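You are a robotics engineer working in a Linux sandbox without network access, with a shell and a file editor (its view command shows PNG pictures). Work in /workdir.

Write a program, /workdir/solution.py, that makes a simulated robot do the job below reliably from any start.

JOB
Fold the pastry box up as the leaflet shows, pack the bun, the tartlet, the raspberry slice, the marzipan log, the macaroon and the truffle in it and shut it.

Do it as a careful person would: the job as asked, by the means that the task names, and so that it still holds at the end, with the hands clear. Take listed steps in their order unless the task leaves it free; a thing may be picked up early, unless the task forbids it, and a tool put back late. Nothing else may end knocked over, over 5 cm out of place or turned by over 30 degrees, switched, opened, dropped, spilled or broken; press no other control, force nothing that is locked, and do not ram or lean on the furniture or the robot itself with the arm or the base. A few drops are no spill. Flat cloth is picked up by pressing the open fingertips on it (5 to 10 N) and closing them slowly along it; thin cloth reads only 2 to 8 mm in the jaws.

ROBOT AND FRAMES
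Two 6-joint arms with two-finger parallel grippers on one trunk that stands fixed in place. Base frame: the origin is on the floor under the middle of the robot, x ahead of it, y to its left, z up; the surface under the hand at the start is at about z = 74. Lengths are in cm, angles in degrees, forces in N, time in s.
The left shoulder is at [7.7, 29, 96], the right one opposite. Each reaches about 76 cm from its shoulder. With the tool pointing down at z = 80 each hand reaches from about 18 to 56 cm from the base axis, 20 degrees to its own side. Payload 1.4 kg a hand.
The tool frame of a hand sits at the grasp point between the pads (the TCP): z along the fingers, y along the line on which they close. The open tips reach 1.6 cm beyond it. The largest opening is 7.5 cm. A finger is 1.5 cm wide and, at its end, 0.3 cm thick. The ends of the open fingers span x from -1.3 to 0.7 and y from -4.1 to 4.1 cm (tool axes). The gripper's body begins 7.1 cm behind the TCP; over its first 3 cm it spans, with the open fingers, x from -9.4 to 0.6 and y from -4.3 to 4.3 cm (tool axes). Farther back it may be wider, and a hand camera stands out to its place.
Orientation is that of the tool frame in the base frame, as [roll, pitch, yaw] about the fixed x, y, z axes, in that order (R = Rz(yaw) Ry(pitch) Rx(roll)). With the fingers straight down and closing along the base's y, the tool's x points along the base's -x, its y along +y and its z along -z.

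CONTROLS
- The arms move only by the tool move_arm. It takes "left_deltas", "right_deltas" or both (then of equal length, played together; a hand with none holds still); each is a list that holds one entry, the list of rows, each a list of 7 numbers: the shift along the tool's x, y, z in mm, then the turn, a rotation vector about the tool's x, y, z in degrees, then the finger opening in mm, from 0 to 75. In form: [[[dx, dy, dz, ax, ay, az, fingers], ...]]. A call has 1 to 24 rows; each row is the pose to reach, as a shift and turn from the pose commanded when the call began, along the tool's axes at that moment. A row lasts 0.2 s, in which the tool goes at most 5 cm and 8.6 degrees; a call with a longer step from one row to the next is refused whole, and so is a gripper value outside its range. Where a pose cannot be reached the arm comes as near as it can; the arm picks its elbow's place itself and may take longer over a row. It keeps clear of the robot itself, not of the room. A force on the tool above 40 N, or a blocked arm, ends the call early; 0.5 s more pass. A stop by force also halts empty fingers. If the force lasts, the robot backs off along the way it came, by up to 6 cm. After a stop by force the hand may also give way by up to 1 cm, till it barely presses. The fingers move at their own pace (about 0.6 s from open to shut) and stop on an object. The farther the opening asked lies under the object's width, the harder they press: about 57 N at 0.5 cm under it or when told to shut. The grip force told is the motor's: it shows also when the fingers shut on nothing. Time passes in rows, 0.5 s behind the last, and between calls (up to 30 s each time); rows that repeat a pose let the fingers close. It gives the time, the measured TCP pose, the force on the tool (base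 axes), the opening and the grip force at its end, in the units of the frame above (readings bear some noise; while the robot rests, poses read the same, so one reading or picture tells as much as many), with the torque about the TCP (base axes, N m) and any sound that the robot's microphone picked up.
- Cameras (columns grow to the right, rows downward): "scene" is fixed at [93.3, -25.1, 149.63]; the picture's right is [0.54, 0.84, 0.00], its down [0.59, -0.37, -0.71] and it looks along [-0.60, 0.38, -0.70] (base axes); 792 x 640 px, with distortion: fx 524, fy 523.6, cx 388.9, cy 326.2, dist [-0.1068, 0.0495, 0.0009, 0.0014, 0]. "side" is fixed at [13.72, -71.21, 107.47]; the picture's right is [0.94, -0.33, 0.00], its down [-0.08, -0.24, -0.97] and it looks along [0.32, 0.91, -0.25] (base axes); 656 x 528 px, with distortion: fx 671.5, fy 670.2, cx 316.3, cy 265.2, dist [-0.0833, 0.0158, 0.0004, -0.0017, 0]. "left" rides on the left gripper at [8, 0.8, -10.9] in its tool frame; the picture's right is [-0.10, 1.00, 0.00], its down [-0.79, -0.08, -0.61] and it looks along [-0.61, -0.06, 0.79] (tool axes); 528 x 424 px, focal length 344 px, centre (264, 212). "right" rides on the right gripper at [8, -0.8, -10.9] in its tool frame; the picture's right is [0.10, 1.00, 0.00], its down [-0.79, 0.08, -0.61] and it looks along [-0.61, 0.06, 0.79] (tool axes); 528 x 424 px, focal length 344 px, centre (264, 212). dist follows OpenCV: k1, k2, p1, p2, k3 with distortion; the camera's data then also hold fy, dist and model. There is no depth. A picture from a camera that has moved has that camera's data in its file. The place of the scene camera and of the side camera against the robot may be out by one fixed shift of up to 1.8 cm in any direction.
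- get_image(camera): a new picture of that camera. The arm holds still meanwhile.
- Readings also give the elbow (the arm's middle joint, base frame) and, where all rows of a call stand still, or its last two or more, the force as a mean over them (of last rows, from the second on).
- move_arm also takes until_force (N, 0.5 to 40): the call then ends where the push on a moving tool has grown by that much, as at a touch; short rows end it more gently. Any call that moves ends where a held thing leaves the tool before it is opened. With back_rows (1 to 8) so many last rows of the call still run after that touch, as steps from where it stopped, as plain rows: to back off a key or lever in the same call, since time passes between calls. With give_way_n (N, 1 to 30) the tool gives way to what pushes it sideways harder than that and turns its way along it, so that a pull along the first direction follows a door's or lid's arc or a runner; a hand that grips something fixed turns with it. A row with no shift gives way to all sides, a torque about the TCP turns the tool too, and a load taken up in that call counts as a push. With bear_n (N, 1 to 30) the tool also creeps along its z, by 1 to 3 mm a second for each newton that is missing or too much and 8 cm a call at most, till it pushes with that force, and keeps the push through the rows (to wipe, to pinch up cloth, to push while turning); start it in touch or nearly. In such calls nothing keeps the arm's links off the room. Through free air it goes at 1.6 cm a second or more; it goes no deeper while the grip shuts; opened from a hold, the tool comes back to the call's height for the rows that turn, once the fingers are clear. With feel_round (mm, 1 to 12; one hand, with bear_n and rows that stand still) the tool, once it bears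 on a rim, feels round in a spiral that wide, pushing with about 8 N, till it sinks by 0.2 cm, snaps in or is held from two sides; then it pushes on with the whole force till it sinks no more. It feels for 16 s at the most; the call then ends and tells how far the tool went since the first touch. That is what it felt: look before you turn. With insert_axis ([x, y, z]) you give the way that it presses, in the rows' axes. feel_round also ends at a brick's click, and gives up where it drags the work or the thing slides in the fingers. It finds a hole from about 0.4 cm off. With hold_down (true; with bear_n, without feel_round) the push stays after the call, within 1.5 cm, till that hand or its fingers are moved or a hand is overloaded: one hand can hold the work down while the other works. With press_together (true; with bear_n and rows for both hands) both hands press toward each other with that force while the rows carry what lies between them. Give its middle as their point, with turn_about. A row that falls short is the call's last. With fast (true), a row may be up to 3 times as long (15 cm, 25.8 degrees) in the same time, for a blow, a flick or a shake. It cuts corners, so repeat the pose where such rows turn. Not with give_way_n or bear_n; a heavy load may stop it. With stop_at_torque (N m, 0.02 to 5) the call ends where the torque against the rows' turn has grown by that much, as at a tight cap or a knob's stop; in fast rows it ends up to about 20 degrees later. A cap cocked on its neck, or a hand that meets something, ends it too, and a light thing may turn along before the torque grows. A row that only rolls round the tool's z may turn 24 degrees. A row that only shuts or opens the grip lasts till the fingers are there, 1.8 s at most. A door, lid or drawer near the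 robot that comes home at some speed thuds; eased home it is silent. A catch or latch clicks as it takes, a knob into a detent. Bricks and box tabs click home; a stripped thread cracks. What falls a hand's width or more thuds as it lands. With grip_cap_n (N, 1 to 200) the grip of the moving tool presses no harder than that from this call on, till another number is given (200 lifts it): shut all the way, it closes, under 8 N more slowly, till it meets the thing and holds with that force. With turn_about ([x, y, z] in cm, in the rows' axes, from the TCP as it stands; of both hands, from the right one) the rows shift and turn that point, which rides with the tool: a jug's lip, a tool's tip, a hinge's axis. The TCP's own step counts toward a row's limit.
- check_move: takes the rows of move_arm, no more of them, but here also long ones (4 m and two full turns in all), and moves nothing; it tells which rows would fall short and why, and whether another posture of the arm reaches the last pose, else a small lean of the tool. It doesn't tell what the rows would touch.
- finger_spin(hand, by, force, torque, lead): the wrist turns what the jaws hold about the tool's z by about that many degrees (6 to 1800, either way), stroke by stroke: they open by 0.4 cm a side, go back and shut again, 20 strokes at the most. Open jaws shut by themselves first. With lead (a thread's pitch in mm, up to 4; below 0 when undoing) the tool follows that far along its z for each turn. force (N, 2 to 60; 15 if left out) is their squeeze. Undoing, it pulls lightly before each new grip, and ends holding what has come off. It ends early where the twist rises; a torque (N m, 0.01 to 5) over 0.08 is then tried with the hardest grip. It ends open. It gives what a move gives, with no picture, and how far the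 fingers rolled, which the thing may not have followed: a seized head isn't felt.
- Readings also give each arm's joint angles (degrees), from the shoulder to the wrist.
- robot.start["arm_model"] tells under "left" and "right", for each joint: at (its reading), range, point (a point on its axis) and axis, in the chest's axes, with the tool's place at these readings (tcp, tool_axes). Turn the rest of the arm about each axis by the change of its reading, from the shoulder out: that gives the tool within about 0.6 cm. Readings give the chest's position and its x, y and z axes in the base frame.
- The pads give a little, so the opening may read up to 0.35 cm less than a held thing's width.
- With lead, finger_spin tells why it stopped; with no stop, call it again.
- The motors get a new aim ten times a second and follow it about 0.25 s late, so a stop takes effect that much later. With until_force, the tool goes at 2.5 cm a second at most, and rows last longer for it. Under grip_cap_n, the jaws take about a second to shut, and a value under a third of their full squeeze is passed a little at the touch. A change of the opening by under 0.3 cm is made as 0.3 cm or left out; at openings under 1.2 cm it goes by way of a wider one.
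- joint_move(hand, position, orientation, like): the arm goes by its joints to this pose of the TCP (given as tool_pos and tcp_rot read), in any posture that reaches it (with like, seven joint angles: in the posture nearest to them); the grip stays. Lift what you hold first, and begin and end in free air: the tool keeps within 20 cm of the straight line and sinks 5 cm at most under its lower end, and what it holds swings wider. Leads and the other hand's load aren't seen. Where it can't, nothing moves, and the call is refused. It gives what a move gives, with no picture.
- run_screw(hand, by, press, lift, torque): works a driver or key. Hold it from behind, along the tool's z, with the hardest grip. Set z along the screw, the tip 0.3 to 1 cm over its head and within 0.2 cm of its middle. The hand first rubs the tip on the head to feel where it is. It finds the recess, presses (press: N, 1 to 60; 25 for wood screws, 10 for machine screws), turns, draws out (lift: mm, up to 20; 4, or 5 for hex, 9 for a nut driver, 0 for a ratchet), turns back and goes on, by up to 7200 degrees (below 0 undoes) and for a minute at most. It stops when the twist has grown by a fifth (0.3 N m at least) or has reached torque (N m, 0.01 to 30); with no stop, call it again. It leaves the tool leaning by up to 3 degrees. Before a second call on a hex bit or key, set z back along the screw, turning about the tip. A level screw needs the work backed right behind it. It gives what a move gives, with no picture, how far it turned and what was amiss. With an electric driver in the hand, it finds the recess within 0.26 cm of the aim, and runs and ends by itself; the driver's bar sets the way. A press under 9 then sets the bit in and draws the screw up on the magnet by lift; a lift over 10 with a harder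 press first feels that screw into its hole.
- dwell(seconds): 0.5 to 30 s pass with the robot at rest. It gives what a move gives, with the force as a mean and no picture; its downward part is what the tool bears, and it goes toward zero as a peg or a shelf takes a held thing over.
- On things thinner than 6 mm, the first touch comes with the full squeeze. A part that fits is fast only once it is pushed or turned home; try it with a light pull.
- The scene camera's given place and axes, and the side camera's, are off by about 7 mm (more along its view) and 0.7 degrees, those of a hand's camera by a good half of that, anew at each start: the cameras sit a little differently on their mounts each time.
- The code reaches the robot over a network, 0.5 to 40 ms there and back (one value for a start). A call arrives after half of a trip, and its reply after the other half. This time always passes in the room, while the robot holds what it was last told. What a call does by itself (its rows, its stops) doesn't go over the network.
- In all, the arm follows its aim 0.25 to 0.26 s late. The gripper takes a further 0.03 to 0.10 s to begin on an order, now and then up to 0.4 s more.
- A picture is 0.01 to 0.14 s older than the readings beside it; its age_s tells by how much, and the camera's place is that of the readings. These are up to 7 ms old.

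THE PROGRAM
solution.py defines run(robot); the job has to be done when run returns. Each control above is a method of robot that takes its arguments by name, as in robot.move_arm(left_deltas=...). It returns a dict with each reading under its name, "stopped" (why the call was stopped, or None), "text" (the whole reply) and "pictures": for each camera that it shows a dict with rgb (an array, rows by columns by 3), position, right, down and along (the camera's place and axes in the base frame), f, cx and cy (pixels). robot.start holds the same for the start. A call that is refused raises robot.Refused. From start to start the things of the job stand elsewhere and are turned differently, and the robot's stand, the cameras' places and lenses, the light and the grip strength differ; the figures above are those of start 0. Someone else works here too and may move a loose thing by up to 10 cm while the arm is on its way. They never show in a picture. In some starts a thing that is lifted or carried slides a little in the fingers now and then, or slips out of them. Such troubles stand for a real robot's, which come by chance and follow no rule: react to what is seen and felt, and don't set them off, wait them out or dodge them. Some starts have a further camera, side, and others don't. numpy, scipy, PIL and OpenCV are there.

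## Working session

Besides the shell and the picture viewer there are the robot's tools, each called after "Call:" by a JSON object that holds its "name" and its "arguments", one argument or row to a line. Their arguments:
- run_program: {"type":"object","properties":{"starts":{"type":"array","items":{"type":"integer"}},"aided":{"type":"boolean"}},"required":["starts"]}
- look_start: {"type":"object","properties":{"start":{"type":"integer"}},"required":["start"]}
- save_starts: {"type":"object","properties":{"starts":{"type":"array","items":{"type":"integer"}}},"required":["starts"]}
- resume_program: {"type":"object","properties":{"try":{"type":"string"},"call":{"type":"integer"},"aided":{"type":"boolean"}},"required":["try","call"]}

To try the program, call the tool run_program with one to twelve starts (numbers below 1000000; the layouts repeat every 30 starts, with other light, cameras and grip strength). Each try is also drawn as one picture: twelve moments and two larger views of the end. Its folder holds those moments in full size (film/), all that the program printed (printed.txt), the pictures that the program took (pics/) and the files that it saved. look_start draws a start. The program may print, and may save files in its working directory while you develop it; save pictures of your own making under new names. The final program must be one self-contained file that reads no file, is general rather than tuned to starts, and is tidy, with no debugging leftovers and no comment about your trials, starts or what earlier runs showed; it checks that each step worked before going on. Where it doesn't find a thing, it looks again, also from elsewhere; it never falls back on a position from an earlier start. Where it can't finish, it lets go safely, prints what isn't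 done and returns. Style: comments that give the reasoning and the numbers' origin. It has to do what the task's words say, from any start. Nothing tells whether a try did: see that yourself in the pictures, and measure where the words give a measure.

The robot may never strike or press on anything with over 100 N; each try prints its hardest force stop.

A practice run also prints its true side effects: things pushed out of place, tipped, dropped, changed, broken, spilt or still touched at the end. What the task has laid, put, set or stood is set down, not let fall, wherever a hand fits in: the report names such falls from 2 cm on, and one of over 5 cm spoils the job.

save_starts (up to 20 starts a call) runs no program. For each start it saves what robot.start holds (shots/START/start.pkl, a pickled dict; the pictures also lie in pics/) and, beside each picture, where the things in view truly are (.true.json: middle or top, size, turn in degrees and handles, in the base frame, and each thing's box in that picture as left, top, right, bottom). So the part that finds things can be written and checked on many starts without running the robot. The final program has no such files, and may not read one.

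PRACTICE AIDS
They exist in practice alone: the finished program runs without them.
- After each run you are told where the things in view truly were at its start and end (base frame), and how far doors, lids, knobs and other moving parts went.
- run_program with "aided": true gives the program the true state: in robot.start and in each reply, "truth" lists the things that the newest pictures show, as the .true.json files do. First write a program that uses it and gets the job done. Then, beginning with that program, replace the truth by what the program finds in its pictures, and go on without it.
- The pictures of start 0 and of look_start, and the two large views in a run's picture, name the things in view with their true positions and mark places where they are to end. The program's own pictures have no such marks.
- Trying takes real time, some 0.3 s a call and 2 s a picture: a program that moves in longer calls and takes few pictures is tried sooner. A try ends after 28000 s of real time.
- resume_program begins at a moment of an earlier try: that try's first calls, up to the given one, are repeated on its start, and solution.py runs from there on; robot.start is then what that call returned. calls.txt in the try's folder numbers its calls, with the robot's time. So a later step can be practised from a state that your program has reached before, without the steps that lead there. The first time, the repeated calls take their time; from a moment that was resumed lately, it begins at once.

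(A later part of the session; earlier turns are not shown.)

```bash
cd /workdir; wc -l src/*.py; cat src/*.py | diff - solution.py | head; cat src/*.py | diff - /tmp/sol_v3.py | head; cat src/70_job.py src/80_run.py
```

```text
    73 src/00_head.py
   276 src/10_arm.py
   146 src/20_model.py
   267 src/30_vision.py
    87 src/40_calibrate.py
    80 src/45_ground.py
    84 src/50_plan.py
   513 src/55_fold.py
   182 src/60_pastry.py
   169 src/65_pack.py
   490 src/70_job.py
    26 src/80_run.py
  2393 total
# ----------------------------------------------------------------------------------------- the job

def sweep(name, top=102):
    return [{name: angle} for angle in range(0, top, 3)]


SIDES = "left side", "right side"
LOCKED = {"front wall": 90, "wall top": 82, "inner wall": 98,
          **dict.fromkeys((*SIDES, "left front ear", "right front ear"), 90)}
HOOKS = (45, 0), (53, 0), (61, 0), (68, 2), (68, 10), (68, 20), (68, 30), (68, 40), (68, 50)
FRONTS = [LOCKED] + [{"front wall": front, "wall top": top, "inner wall": inner}
                     for front in range(0, 90, 5) for top, inner in HOOKS]
# The wings must stand square to pass inside the side walls; the lid's flap gets a finger's help.
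WINGS = "left lid wing", "right lid wing"
LID_FOLDS = {**dict.fromkeys(WINGS, 86), "lid flap": 74}
SHUT = {"back wall": 88, "lid": 91}
LIDS = [SHUT] + [{"back wall": back, "lid": lid} for back in range(0, 88, 4) for lid in range(0, min(back + 9, 80), 4)]


class Job(Body):
    def __init__(self, robot):
        super().__init__(robot)
        self.box = self.mount = self.ground = None
        self.pastries = {}           # where each was last seen or put
        self.doubted = []            # the spots from which a thing didn't look as expected
        self.checked = False         # whether a look has just shown that the box has stayed
        self.shortfall = 0           # how much farther off than they look the pastries have turned out to be

    # ------------------------------------------------------------------------------------ moving

    def hook(self):
        return self.box.angles["wall top"] + self.box.angles["inner wall"]

    def lid(self):
        return self.box.angles["back wall"] + self.box.angles["lid"]

    def height(self):
        """How high the hands travel."""
        return max(11, self.box.marks()[:, 2].max() + 5) if self.box else 11

    def fits(self, arm, step, spare=3):
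        return arm.margin(*self.box.step(step)[:2]) > spare

    def act(self, arm, steps, pace=0.7, **options):
        self.move(arm, [self.box.step(step) for step in steps], pace, **options)

    def park(self, arm, aside=40):
        """Up and off to the arm's own side.  If the other arm bars the way, that one goes first."""
        def withdraw(arm, aside):
            out = turn(UP, aside if arm is self.left else -aside) @ X
            goal = Step(arm.foot + 24 * out, pointing_down(np.cross(UP, out)), 0)
            if np.linalg.norm(arm.pose()[0] - goal.tip) > 3:
                self.travel(arm, goal, self.height(), grip_cap_n=FREE_GRIP)

        try:
            withdraw(arm, aside)
        except Trouble:
            with suppress(Trouble):
                withdraw(self.left if arm is self.right else self.right, 40)
            withdraw(arm, aside)

    def doubt(self, spot, why):
        """A picture on the way doesn't show a thing where it should be.  If a closer look has just
        brought the hand back to the same spot, that picture is overruled."""
        if all(np.linalg.norm(spot - other) > 1.5 for other in self.doubted[-3:]):
            self.doubted.append(spot)
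            raise Trouble(why)

    def approach(self, arm, step, check=True):
        """To a pose near the box, with a last picture on the way: it tells whether the box is still
        there, and takes out what the calibration leaves in this posture."""
        hover = self.box.step(hovering(step))
        self.travel(arm, hover, self.height(), grip_cap_n=FREE_GRIP)
        if check:
            fit = fit_box([self.view(arm)], self.box, blurs=(5, 3.5, 2.5, 2, 1.5), roam=0.25)
            if fit.support > 0.55 and np.linalg.norm((fit.box.place - self.box.place)[:2]) < 0.8:
                self.box = fit.box
            elif fit.count > 50:
                self.doubt(hover.tip, "the box seems to have been moved")
        self.act(arm, [step], 0.6)
        self.settle(arm, self.box.step(step))

    def retreat(self):
        """Lets go of whatever the hands hold, and draws them back the way they point.  Once they have
        room they open wide, lest a folded wall spring apart between them and come along."""
        for arm in (self.right, self.left):
            for _ in range(3):
                tip, R = arm.pose()
                if tip[2] > TABLE + self.height() - 2:
                    break
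                loose, wide = (min(arm.opening + 2, 7.5), 7.5) if arm.opening > 0.08 else (0, 0)
                back = lambda far, up, opening: Step(tip - far * R[:, 2] + up * UP, R, opening)
                with suppress(Trouble):
                    self.move(arm, [back(0, 0.3, loose)] * 4 + [back(2, 0.3, loose)] + [back(2, 0.3, wide)] * 3
                              + [back(5, 0, wide), back(5, 3, wide)], 0.4, grip_cap_n=FREE_GRIP)
                    break

    def until(self, done, attempt, guesses, what, tries=6):
        """Makes attempts, with a look after each, until the pictures show that it is done."""
        for _ in range(tries):
            if done():
                return
            try:
                attempt()
            except Trouble:
                self.retreat()
            self.look(*guesses)
        if not done():
            raise GiveUp(what)

    # ----------------------------------------------------------------------------------- looking

    def view(self, arm=None):
        """A new picture from that hand's camera, or else from the scene camera."""
        camera = arm.side if arm else "scene"
        reply = self.robot.get_image(camera=camera)
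        self.heard += reply["text"]
        return View(reply["pictures"][camera], arm, [a for a in (self.left, self.right) if a is not arm], self.mount)

    def survey(self, target, wanted, shunned=()):
        """Two pictures of the target from the left hand that show the wanted points, as far apart as may be
        along both axes of the box, so that no edge moves along both lines of sight."""
        arm, marks, poses = self.left, self.box.point(self.box.marks()[::4]), []
        for azimuth, lean, distance in grid(np.arange(0, 360, 15), (-10, 0, 14), (33, 40)):
            step = sighting(arm, target, azimuth, lean, distance)
            hand, eye = hand_points(arm, step), step.tip + step.R @ arm.camera_place
            if (arm.margin(step.tip, step.R) > 4 and np.linalg.norm(hand[:, None] - marks, axis=2).min() > 5
                    and self.ground.room_for(np.zeros((1, 3)), hand - TABLE * UP)[0] > 4
                    and all(np.linalg.norm(step.tip - view.tip) > 6 for view in shunned)):
                shown = in_picture((wanted - eye) @ step.R @ arm.camera_axes).mean()
                poses.append((step, unit(target - eye) @ self.box.R * (33 / distance) ** 0.5, shown))
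        if not poses:
            return []
        steps, ways, shown = zip(*poses)
        worth = np.prod(abs(np.array(ways)[:, None] - ways)[..., :2], -1) * (np.outer(shown, shown) + 0.01) ** 2
        views = []
        for step in sorted((steps[k] for k in np.unravel_index(worth.argmax(), worth.shape)),
                           key=lambda step: abs(arm.joints_for(step.tip, step.R)[0] - arm.joints).max()):
            with suppress(Trouble):
                self.travel(arm, step, self.height(), grip_cap_n=FREE_GRIP)
            views.append(self.view(arm))
        return views

    def look(self, *guesses):
        """Finds the box's place, and for each list of guesses the angles of the creases that it names."""
        creases = [name for group in guesses for name in group[-1]]
        spot = np.mean([crease_of(name)[0] for name in creases or ["base"]], 0) * 0.6 + 2 * UP
        panels = [NAMES.index(name) for name in carried_by(creases or ["base"])]
        wanted = np.isin(MARK_PANEL, panels) & (MARK_KIND == CUT)
        with suppress(Trouble):
            self.park(self.right)
        views, box = [], self.box
        for attempt in range(4):
            views = views[-2:] + self.survey(box.point(spot), box.point(box.marks()[wanted]), views)
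            fit = make_out(views, box, guesses)
            if fit.support > 0.55 and fit.doubt[:2].max() < 0.3:
                self.box = fit.box
                return
            if fit.support > 0.5:
                box = Box(fit.box.place, box.angles)
            if attempt % 2 == 0 and fit.support <= 0.5:   # it may have been moved far: ask the scene camera
                with suppress(Trouble):
                    self.park(self.left)
                box = self.box = find_box([self.view()], box, 15, 60, 1.2, creases, play=(0.01, 0.01)).box
                views = []
        raise GiveUp("the box can't be made out")

    def calibrate(self, arm, doubt, outliers):
        """Gives the pictures that it took, if all but the outliers agree."""
        views = []
        for step in calibration_steps(arm, self.box):
            with suppress(Trouble):
                self.travel(arm, step, self.height())
            views.append(self.view(arm))
        box = calibrate_from(arm, views, self.box, doubt, outliers)
        self.box = box or self.box
        return views if box else []

    def get_bearings(self):
        """Finds the blank, calibrates the left arm and the scene camera on it, and maps the table."""
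        views = [View(self.robot.start["pictures"]["scene"], None, (self.left, self.right))]
        for aside, outliers in ((40, 1), (15, 2), (30, 2), (0, 3)):
            self.park(self.right, aside)
            views.append(self.view())
            first = find_box(views[-1:], Box((40, 17, 0)), 30, 180, 1.5, play=(0.01, 0.01))
            self.box = first.box.copy()
            hand_views = self.calibrate(self.left, [1.5] * 3, outliers) if first.support > 0.45 else []
            self.park(self.left)
            self.park(self.right, -15)
            views.append(self.view())
            again = fit_box(views[-1:], first.box, play=(0.01, 0.01))
            if hand_views and again.support > 0.45 and np.linalg.norm((again.box.place - first.box.place)[:2]) < 1:
                break
        else:
            raise GiveUp("the blank can't be made out")
        # The scene camera's true pose is the one from which the blank shows where the hand has found it.
        view, R = views[-1], self.box.R @ again.box.R.T
        view.eye, view.axes = self.box.origin + R @ (view.eye - again.box.origin), R @ view.axes
        fit = fit_box([view], self.box, play=(0.8, 2), roam=0.01)
        self.mount = fit.eye, fit.axes
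        for view in views:
            view.eye, view.axes = self.mount
        self.ground = Ground(views, hand_views, self.box)
        self.park(self.right)

    # ----------------------------------------------------------------------------------- sliding

    def make_room(self, *needs):
        """Slides the box to where it suits the needs, unless it does already.  Gives the way for each.
        A slide ends up to 0.7 cm off its aim, so in a tight place the next one would do no better."""
        for enough in (0.55, 0.2, 0.05, -np.inf):
            worth, ways = comfort(self.ground, self.box, self.box.place[None], needs)
            walls = self.handles((0, -4, 4))
            if worth[0] > enough or not walls:
                break
            grips = [hinge.gripping(angle, 0, 2.5) for hinge, angle in walls]
            best, grip, path = plan_slide(self.ground, self.box, self.left, grips, needs)
            if best < worth[0] + 0.25 or worth[0] > 0.2 and np.linalg.norm((path[-1] - path[0]) * [1, 1, 0.3]) < 2:
                break
            try:
                self.slide(*walls[grip], path)
            except Trouble:
                self.retreat()
            self.look()
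        return [way[0] for way in ways]

    def handles(self, offsets):
        """Grips on the side walls that stand.  They fold a wall a little further in, since one that is
        held open keeps that."""
        return [(hinge._replace(point=tuple(hinge.point + along * Y)), min(self.box.angles[name] + 6, 90))
                for name in SIDES for hinge in hinges(name) for along in offsets if self.box.angles[name] > 45]

    def take_side(self, hinge, angle):
        self.approach(self.left, hinge.gripping(angle, 3.4, 6.5))
        self.act(self.left, [hinge.gripping(angle, 3.4, 2.5)] + [hinge.gripping(angle, 0, 2.5)] * 4, 0.5)
        if self.left.opening < 0.08:
            raise Trouble("the fingers missed the side wall")

    def slide(self, hinge, angle, path):
        """Takes the box by a side wall and slides it along the path."""
        arm, at = self.left, lambda opening, depth=2.5: hinge.gripping(angle, opening, depth)
        self.park(self.right)
        self.take_side(hinge, angle)
        self.move(arm, [Box(place).step(at(0)) for place in path])
        self.box.place = path[-1]
        self.settle(arm, self.box.step(at(0)))
        self.act(arm, [at(3)] * 3 + [at(3, 8)])

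    # ------------------------------------------------------------------------------- the folds

    def flap_need(self, name, stage, top=134):
        """The poses for a flap that is still flat (stage 0), raised a little (1) or standing (2)."""
        length, top = FLAPS[name][2], 118 if "wing" in name or name == "wall top" else top
        poses = [lambda h: pinch_poses(h, length), lambda h: overfold_poses(h, length, top),
                 lambda h: flatten_poses(h, length)]
        return Need(self.left, {hinge: sum((p(hinge) for p in poses[stage:3 if "wing" in name else 2]), [])
                                for hinge in hinges(name)})

    def fold_flap(self, name, least):
        """Folds a flap till it rests at `least` or more, or nearly so if the hardest fold is repeated in vain.
        Pinches leave it under 48 degrees and folds in the hand under 85, which spares the looks some false
        matches.  So a wing has to be flattened, too; only one that stands can be straddled for that."""
        length, wing, angle = FLAPS[name][2], "wing" in name, lambda: self.box.angles[name]
        guesses, hardest, jams = sweep(name, 49), 0, 0

        def attempt():
            nonlocal hardest, jams
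            stage = 0 if angle() < 17 else 2 if angle() > 62 and wing else 1
            hardest += angle() > 62
            guesses[:] = sweep(name, max((49, 85, 102)[stage], guesses[-1][name] + 1))
            hinge, = self.make_room(self.flap_need(name, stage, min(least / 0.62 + 12, 134)))
            if stage == 0:
                jams += 1                        # unless it gets through
                pinch_up(self, hinge, length, angle(), jams - 1)
                jams -= 1
            elif stage == 1:
                overfold(self, hinge, length, angle(), 141)
            else:
                flatten(self, hinge, length, angle())

        folded = lambda: angle() >= least - 2 * max(hardest - 1, 0) and (hardest or not wing)
        self.until(folded, attempt, [guesses], f"the {name} isn't folded", 15)

    def fold_sides(self):
        """The side that is easier where the blank lies comes first: it is the handle to slide it by."""
        ease = lambda name: comfort(self.ground, self.box, self.box.place[None], [self.flap_need(name, 0, 95)])[0][0]
        first, second = sorted(SIDES, key=ease, reverse=True)
        self.fold_flap(first, 50)
        for name in (second, first):
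            self.fold_flap(name, 78)

    def calibrate_right(self):
        self.make_room(hold_need(self.right, -16.5, -45), *(ear_need(self.left, name) for name in EARS))
        for outliers in (1, 2, 3, 3):
            self.park(self.left)
            if self.calibrate(self.right, [0.01] * 3, outliers):
                return
            self.look()
        raise GiveUp("the right hand can't make out the box")

    def fold_ears(self):
        unfolded = lambda: [name for name in EARS if self.box.angles[name] < (85 if "back" in name else 68)]

        def attempt():
            names = unfolded()
            hold, *flips = self.make_room(hold_need(self.right, -16.5, -45),
                                          *(ear_need(self.left, name) for name in names))
            self.park(self.left)
            hold_down(self, self.right, hold)
            for name, flip in zip(names, flips):
                fold_ear(self, name, flip)
            let_go(self, self.right, hold)

        self.until(lambda: not unfolded(), attempt, [sweep(name, 112) for name in EARS], "the ears aren't folded in", 5)

    def crease_hook(self):
        def attempt():
            if self.hook() < 34:
                grip, hold, way = self.make_room(*scoop_needs(self))
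                self.park(self.left)
                scoop_hook(self, grip, hold, way)
                self.park(self.right)
                let_go(self, self.left, hold)
            else:
                hinge, = self.make_room(self.flap_need("wall top", 1))
                overfold(self, hinge, 5.37, self.hook(), 118, least=2.2)

        self.until(lambda: self.hook() > 54, attempt, [sweep("wall top")], "the inner wall isn't creased", 8)

    def fold_front(self):
        """A wall whose tabs have missed their slots looks locked for a minute or two, so it takes the click, too."""
        angles, guesses = lambda: self.box.angles, [guess for guess in FRONTS if guess["inner wall"] <= 10]

        def attempt():
            front = angles()["front wall"]
            if front >= 40:
                guesses[:] = FRONTS
            hold, way = self.make_room(hold_need(self.left, 2, 28), front_need(self.right))
            self.park(self.right)
            hold_down(self, self.left, hold)
            (lift_front if front < 17 else raise_front if front < 40 else lock_front)(self, way)
            if "click" in self.heard:            # locking draws the sides upright, which the look must expect
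                self.box.angles.update(LOCKED)
            self.park(self.right)
            let_go(self, self.left, hold)

        self.heard = ""
        locked = lambda: angles()["front wall"] > 80 and self.hook() > 165 and "click" in self.heard
        self.until(locked, attempt, [guesses], "the front wall isn't locked", 12)
        self.box.angles.update(LOCKED)

    def fold_back(self):
        def attempt():
            flip, skew, hold, *_ = self.make_room(*lid_needs(self), *pack_needs(self))
            self.park(self.left)
            hold_down(self, self.right, hold)
            if self.lid() < 13:
                lift_lid(self, flip)
            else:
                raise_back(self, skew)
            let_go(self, self.right, hold)

        self.until(lambda: self.lid() > 40, attempt, [LIDS], "the back wall isn't folded")

    # ---------------------------------------------------------------------------------- packing

    def look_down(self, spot):
        """A picture of the spot between the right hand's open fingers, from as nearly above as the arm can come."""
        arm, marks, poses = self.right, self.box.point(self.box.marks()), []
        for azimuth, lean in grid(np.arange(0, 360, 15), range(-25, 36, 10)):
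            step = sighting(arm, np.r_[spot[:2], BOARD_TOP], azimuth, lean, 33)._replace(opening=7.5)
            if arm.margin(step.tip, step.R) > 4 and clearance(arm, step, marks) > 4:
                poses.append((abs(lean + 15) + abs(arm.joints_for(step.tip, step.R)[0][5]) / 20, step))
        if poses:
            with suppress(Trouble):
                self.travel(arm, min(poses, key=lambda pose: pose[0])[1], self.height(), grip_cap_n=FREE_GRIP)
        return self.view(arm)

    def left_out(self):
        """The pastries that the scene camera sees outside the box, in the right arm's reach."""
        for arm in (self.left, self.right):
            self.park(arm)
        found = find_pastries(self.view(), self.right.foot[:2] + (39, 22), 36, self.box)
        return {name: place for name, place in found.items()
                if place[0] > self.ground.edge and not self.box.holds(place[:3])}

    def spots_for(self, name, everywhere):
        """Where the pastry was last seen, where the scene camera sees it, then the box and the table in reach."""
        if name in self.pastries:
            yield self.pastries[name]
        yield from (place for other, place in self.left_out().items() if other == name)
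        if everywhere:
            yield self.box.place
            yield from (self.right.foot + reach * turn(UP, way)[:, 0]
                        for reach in (42, 56, 25) for way in range(-15, 66, 20))

    def locate(self, name, everywhere):
        """A pastry is measured near the middle of a picture.  Those still to be packed are noted on the way."""
        later = list(PASTRIES)[list(PASTRIES).index(name) + 1:]
        for spot in self.spots_for(name, everywhere):
            for _ in range(2):
                found = find_pastries(self.look_down(spot), spot, 20, self.box)
                self.pastries.update({other: place for other, place in found.items()
                                      if other in later and not self.box.holds(place[:3])})
                if name not in found:
                    break
                if np.linalg.norm(found[name][:2] - spot[:2]) < 5:
                    self.pastries[name] = found[name]
                    return found[name]
                spot = found[name]

    def slot(self, name):
        return np.r_[self.box.point(slot_of(name)[:3]), self.box.place[2] + 90]

    def box_has_stayed(self):
        """The scene camera tells this best; the hand's stands in where an arm is in its way."""
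        fits = (fit_box([self.view(arm)], self.box, play=(0.01, 0.01)) for arm in (None, self.right))
        shift = lambda fit: np.linalg.norm((fit.box.place - self.box.place) * [1, 1, 0.1])
        return any(fit.support > 0.57 and fit.count > 50 and shift(fit) < 1 for fit in fits)

    def transfer(self, name, take, put):
        """If the box has been moved meanwhile, the pastry goes back to where it was."""
        place, slot, put = pick_up(self, name, take), self.slot(name), (put[0] + self.box.place[2], put[1])
        slot[2] += place[2] - self.pastries[name][2]     # the hand's height errs as much there as here
        trusted, self.checked = self.checked, False
        try:
            carry(self, name, slot, put)
            if trusted or self.box_has_stayed():
                return set_down(self, name, slot, put)
        except Trouble:
            if emptied(self):
                self.pastries[name] = np.r_[self.right.pose()[0][:2], place[2:]]
                raise
        carry(self, name, place, take)
        set_down(self, name, place, take)
        before = self.box.place
        self.look()
        self.checked = np.linalg.norm((self.box.place - before)[:2]) < 0.7
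        raise Trouble("the way into the box wasn't clear")

    def pack(self, name):
        """The walls' shade can hide a pastry.  So one that the fingers have left on the box's floor counts
        as packed unless it is seen elsewhere."""
        placed, self.pastries = False, self.pastries or self.left_out()
        for _ in range(7):
            if not placed:
                self.make_room(*lid_needs(self), *pack_needs(self))
                self.park(self.left)
            place = self.locate(name, everywhere=not placed)
            if place is None:
                if placed:
                    return
                raise GiveUp(f"the {name} can't be found")
            inside = self.box.holds(place[:3])
            if inside and (placed or np.linalg.norm((place - self.slot(name))[:2]) < 1.5):
                return
            worth, take, put = choose_grip(self, name, place)
            if inside and worth < 0.2:
                return
            if take is None:
                raise GiveUp(f"the {name} is out of reach")
            try:
                placed = False
                self.transfer(name, take, put)
                placed = True
            except Trouble:
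                self.retreat()
        raise GiveUp(f"the {name} won't go into the box")

    def pack_strays(self):
        """A last look round, in case one has come out again or the box was moved under it."""
        for name, place in self.left_out().items():
            found = find_pastries(self.look_down(place), place, 5, self.box, 1.5 * SURE)
            if name in found and not self.box.holds(found[name][:3]):
                self.pastries[name] = found[name]
                self.pack(name)

    def shut(self):
        def attempt():
            _, skew, _, way = self.make_room(*lid_needs(self))
            self.park(self.left)
            shut_lid(self, skew, way)

        # A lid whose flap has missed the box springs up again by 60 degrees or more.
        self.until(lambda: self.lid() > 167, attempt, [LIDS], "the box isn't shut", 5)
        self.look(*([{wing: angle} for angle in (90, -20, -5, 10)] for wing in WINGS))
        if min(self.box.angles[wing] for wing in WINGS) < 45:
            raise GiveUp("a wing of the lid is left outside")


def run(robot):
    job = Job(robot)
    steps = [("find the blank", job.get_bearings), ("fold the sides", job.fold_sides),
             ("calibrate the right arm", job.calibrate_right), ("fold the ears", job.fold_ears),
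             ("crease the inner wall", job.crease_hook), ("lock the front wall", job.fold_front),
             *((f"fold the {name}", partial(job.fold_flap, name, least)) for name, least in LID_FOLDS.items()),
             ("fold the back wall", job.fold_back),
             *((f"pack the {name}", partial(job.pack, name)) for name in PASTRIES),
             ("check that all are packed", job.pack_strays), ("shut the box", job.shut)]
    # Each step goes by what it sees, so after a mishap it can simply begin again.
    mishaps = 0
    while steps:
        try:
            steps[0][1]()
            steps.pop(0)
        except (Trouble, GiveUp) as reason:
            job.retreat()
            mishaps += 1
            if isinstance(reason, GiveUp) or mishaps > 6:
                print(f"Stopped: {reason}.  Not done: {', '.join(what for what, _ in steps)}.")
                break
    else:
        print("The box is folded, packed and shut.")
    for arm in (job.right, job.left):
        with suppress(Trouble):
            job.park(arm)
```

```bash
cd /workdir; cat src/65_pack.py
```

```text
# ----------------------------------------------------------------------------------------- packing

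# A pastry weighs about 0.35 N and dents from 7 N on.  Fingers that find themselves well under their cap
# close by 0.3 cm more, which adds 2 N on the soft bun but 5 N or more on the others: hence their low cap.
BUN_GRIP, GENTLE_GRIP = 3.5, 2
EMPTY = 1                        # fingers that read less than this hold no pastry
HOVER = 4.7                      # from here the camera sees a pastry whole, ahead of the fingers
OVER_BOARD, OVER_WALL = 4.3, 6.3  # how high a pastry's foot is carried: 1.3 cm over the others, and over the rim


def grip_step(place, heading, lean, opening, up=0):
    """The fingertips just over a pastry's foot; friction keeps them 0.3 cm higher.  The hand leans outward,
    which adds to its reach and lifts the fingers' slanted edge clear of the walls."""
    R = turn(UP, heading) @ turn(Y, -lean) @ DOWN
    return Step(place[:3] + (0.75 + up) * UP + R @ [0.15, 0, 0.45], R, opening)


def clearance(arm, step, points):
    """How far the points stay from the wedge of the fingers and from the camera."""
    local = (points - step.tip) @ step.R
    x, y, z = local.T
    wedge = np.max([z, x - 0.7, (1.28 * z - 0.6 - x) / 1.62, -9.4 - x,
                    (abs(y) + 0.36 * z - step.opening / 2 - 0.3) / 1.06, abs(y) - 5], 0)
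    return min(wedge.min(), np.linalg.norm(local - arm.camera_place, axis=1).min() - 3)


def slot_of(name):
    return np.array([*PASTRIES[name].slot, HALF_CARD, 90])


def put_need(arm, box, name):
    """The headings and leans in which a hand has room to let go of a pastry in its slot.  The wedge
    is drawn a little large, and a light touch only nudges the box."""
    earlier = list(PASTRIES)[:list(PASTRIES).index(name)]
    points = np.concatenate([box.marks()] + [points_of(other, slot_of(other)) for other in earlier])
    ways = {(90 + off, lean): grip_step(slot_of(name), 90 + off, lean, PASTRIES[name].width + 0.5)
            for off in ((0, -10, 10) if name in LONG else (0, -12, 12, -24, 24)) for lean in (28, 34, 22, 38, 16, 10)}
    room = {way: clearance(arm, step, points) for way, step in ways.items()}
    return Need(arm, {way: [step, hovering(step)]
                      for way, step in ways.items() if room[way] > min(max(room.values()), 0.1) - 0.5})


def pack_needs(job):
    """The back row is the hardest to reach."""
    return [put_need(job.right, job.box, name) for name, pastry in PASTRIES.items() if pastry.slot[1] > 0]


def choose_grip(job, name, place):
    """How well a pastry can be had (below 0 it can't), and the headings and leans to take it and to put
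    it in.  It swivels in the soft grip as it lands, so the two leans may differ; and closing fingers
    turn a long one straight, so they may be set a little askew."""
    arm, box = job.right, job.box
    points = np.concatenate([box.point(box.marks())]
                            + [points_of(*item) for item in job.pastries.items() if item[0] != name])
    ease = lambda *steps: min(min(arm.margin(step.tip, step.R) for step in steps) / 4, 1)
    puts = {way: ease(*map(box.step, steps)) - abs(way[0] - 90) / 200 - abs(way[1] - 26) / 300
            for way, steps in put_need(arm, box, name).ways.items()}
    headings = grid((place[3], place[3] + 180), range(-24, 25, 8)) if name in LONG else grid(range(0, 360, 10), [0])
    options = []
    for heading, askew in headings:
        for lean in range(-26, 43, 4):
            step, hover = (grip_step(place, heading + askew, lean, PASTRIES[name].width + 2.2, up) for up in (0, HOVER))
            worth = ease(step, hover)
            if worth > -1:
                spin = arm.joints_for(step.tip, step.R)[0][5]
                worth = min(worth, clearance(arm, step, points) + 0.4) - abs(askew) / 80 - abs(spin) / 2000
                put = max(puts, key=lambda way: puts[way] - abs(way[1] - lean) / 90)
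                options.append((worth + puts[put] - abs(put[1] - lean) / 90, worth, (heading + askew, lean), put))
    return max(options)[1:] if options else (-1, None, None)


def close_up(job, name, place):
    """Where the right hand's camera sees a pastry that is expected at this place, or None."""
    view = job.view(job.right)
    options = candidates(view, name, spots_in_view(view, place, 2.5, job.box), job.box)
    sure, _, found = max(options, key=lambda option: option[0], default=(0, name, place))
    return at_level(view, found, place[2]) if sure > 0.7 * SURE else None


def touch_down(job, at):
    """The height at which the fingertips meet the ground.  Pictures leave it in doubt by up to 0.8 cm, enough to
    take the bun by its dome.  A step of 0.5 cm that sinks less than half as far has touched, with 8 N at most."""
    arm, before = job.right, np.inf
    for up in np.arange(0.3, -1.8, -0.5):
        job.move(arm, [at(up)] * 2, 0.2)
        tip, R = arm.pose()
        height = tip[2] - 0.7 * abs(R[2, 0])             # the lower edge of the leaning fingers
        if before - height < 0.22:
            break
        before = height
    return height


def pick_up(job, name, way):
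    """A last picture from just over the pastry and a touch beside it take out what the calibration leaves.
    Gives its place as this hand finds it."""
    arm, width, place = job.right, PASTRIES[name].width, job.pastries[name]
    hover, ahead = grip_step(place, *way, 7.5, HOVER), turn(UP, way[0])[:, 0]
    job.travel(arm, hover, job.height(), grip_cap_n=FREE_GRIP)
    job.settle(arm, hover)
    found = close_up(job, name, place)
    if found is None or abs(sin(found[3] - place[3])) > 0.5:
        job.doubt(hover.tip, f"the {name} seems to have been moved")
        found = place
    # The view is slanted, so along it an error in the hand's height shows as a shift: half of that is believed.
    shift = found[:3] - place[:3]
    shift -= np.clip(shift @ ahead / 2, -0.6, 0.6) * ahead
    place = np.r_[place[:3] + shift + job.shortfall * ahead, found[3]]
    at = lambda opening, up=0: grip_step(place, *way, opening, up)
    wide = min(width + 2.2 + (5.4 * abs(sin(way[0] - place[3])) if name in LONG else 0), 7.5)
    job.move(arm, [at(wide, HOVER), at(wide, 2.5)], 0.4)
    job.settle(arm, at(wide, 2.5))
    place[2] = touch_down(job, partial(at, wide))
    job.move(arm, [at(wide, 1), at(wide)], 0.2)
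    job.move(arm, [at(0)], grip_cap_n=BUN_GRIP if name == "bun" else GENTLE_GRIP)
    if width - 1.7 < arm.opening < width + 0.9:           # the pads and the pastry give by up to 1.1 cm
        return place
    # Fingers that miss the middle of a round pastry squeeze it out the other way, which tells where to aim next.
    job.move(arm, [at(wide)] * 4 + [at(wide, HOVER), hover], 0.3)
    after = close_up(job, name, found)
    pushed = 0 if after is None else (after - found)[:3] @ ahead
    if abs(pushed) > 0.7:
        job.shortfall = np.clip(job.shortfall + 0.7 * np.sign(pushed), -0.7, 1.4)
    raise Trouble(f"the fingers missed the {name}")


def held_opening(arm, name):
    """The opening to ask for with a pastry in the fingers.  The slice would yield to one step of 0.3 cm
    after another, so it is left less than half a step, which the gripper doesn't make."""
    return max(arm.opening - 0.14, 0) if name == "raspberry slice" else 0


def emptied(job):
    """Whether the pastry has slipped out.  Empty fingers read up to 2 N, so under 3 N they are shut to tell."""
    if job.right.grip < 3:
        job.move(job.right, [Step(*job.right.pose(), 0)] * 7)
    return job.right.opening < EMPTY


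def carry(job, name, place, way):
    """To over the place, no higher than need be."""
    arm, goal, steps = job.right, grip_step(place, *way, held_opening(job.right, name)), []
    (tip, R), end = arm.pose(), arm.joints_for(goal.tip, goal.R)[0]
    count = int(max(abs(end - arm.joints).max() / 4, np.linalg.norm(goal.tip - tip) / 2)) + 1
    for share in np.linspace(0, 1, count + 1):
        p, R = arm.pose(arm.joints + share * (end - arm.joints))
        near = abs((p - job.box.origin) @ job.box.R)[:2].max() < 14      # half the box, half a pastry, a step and a cm
        steps.append(Step(np.r_[p[:2], TABLE + 0.4 + (OVER_WALL if near else OVER_BOARD)], R, goal.opening))
    over = goal._replace(tip=np.r_[goal.tip[:2], steps[-1].tip[2]])
    job.move(arm, steps + [over] * 2, 0.6, carrying=True)
    job.settle(arm, over)
    if emptied(job):
        raise Trouble("the pastry has slipped out")


def set_down(job, name, place, way):
    """Shutting the fingers again over it tells whether it has stayed down."""
    arm, at = job.right, lambda opening, up: grip_step(place, *way, opening, up)
    for spare in (0.5, 1.2, 2):
        held, wide = held_opening(arm, name), max(PASTRIES[name].width, arm.opening) + spare
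        job.move(arm, [at(held, 1.7), at(held, -0.1)], 0.25, carrying=True)
        job.move(arm, [at(wide, -0.1)] * 4)
        job.move(arm, [at(wide, 2.5), at(wide, OVER_WALL)], 0.25)
        job.move(arm, [at(0, OVER_WALL)])
        if arm.opening < EMPTY:
            break
    job.pastries[name] = place
```

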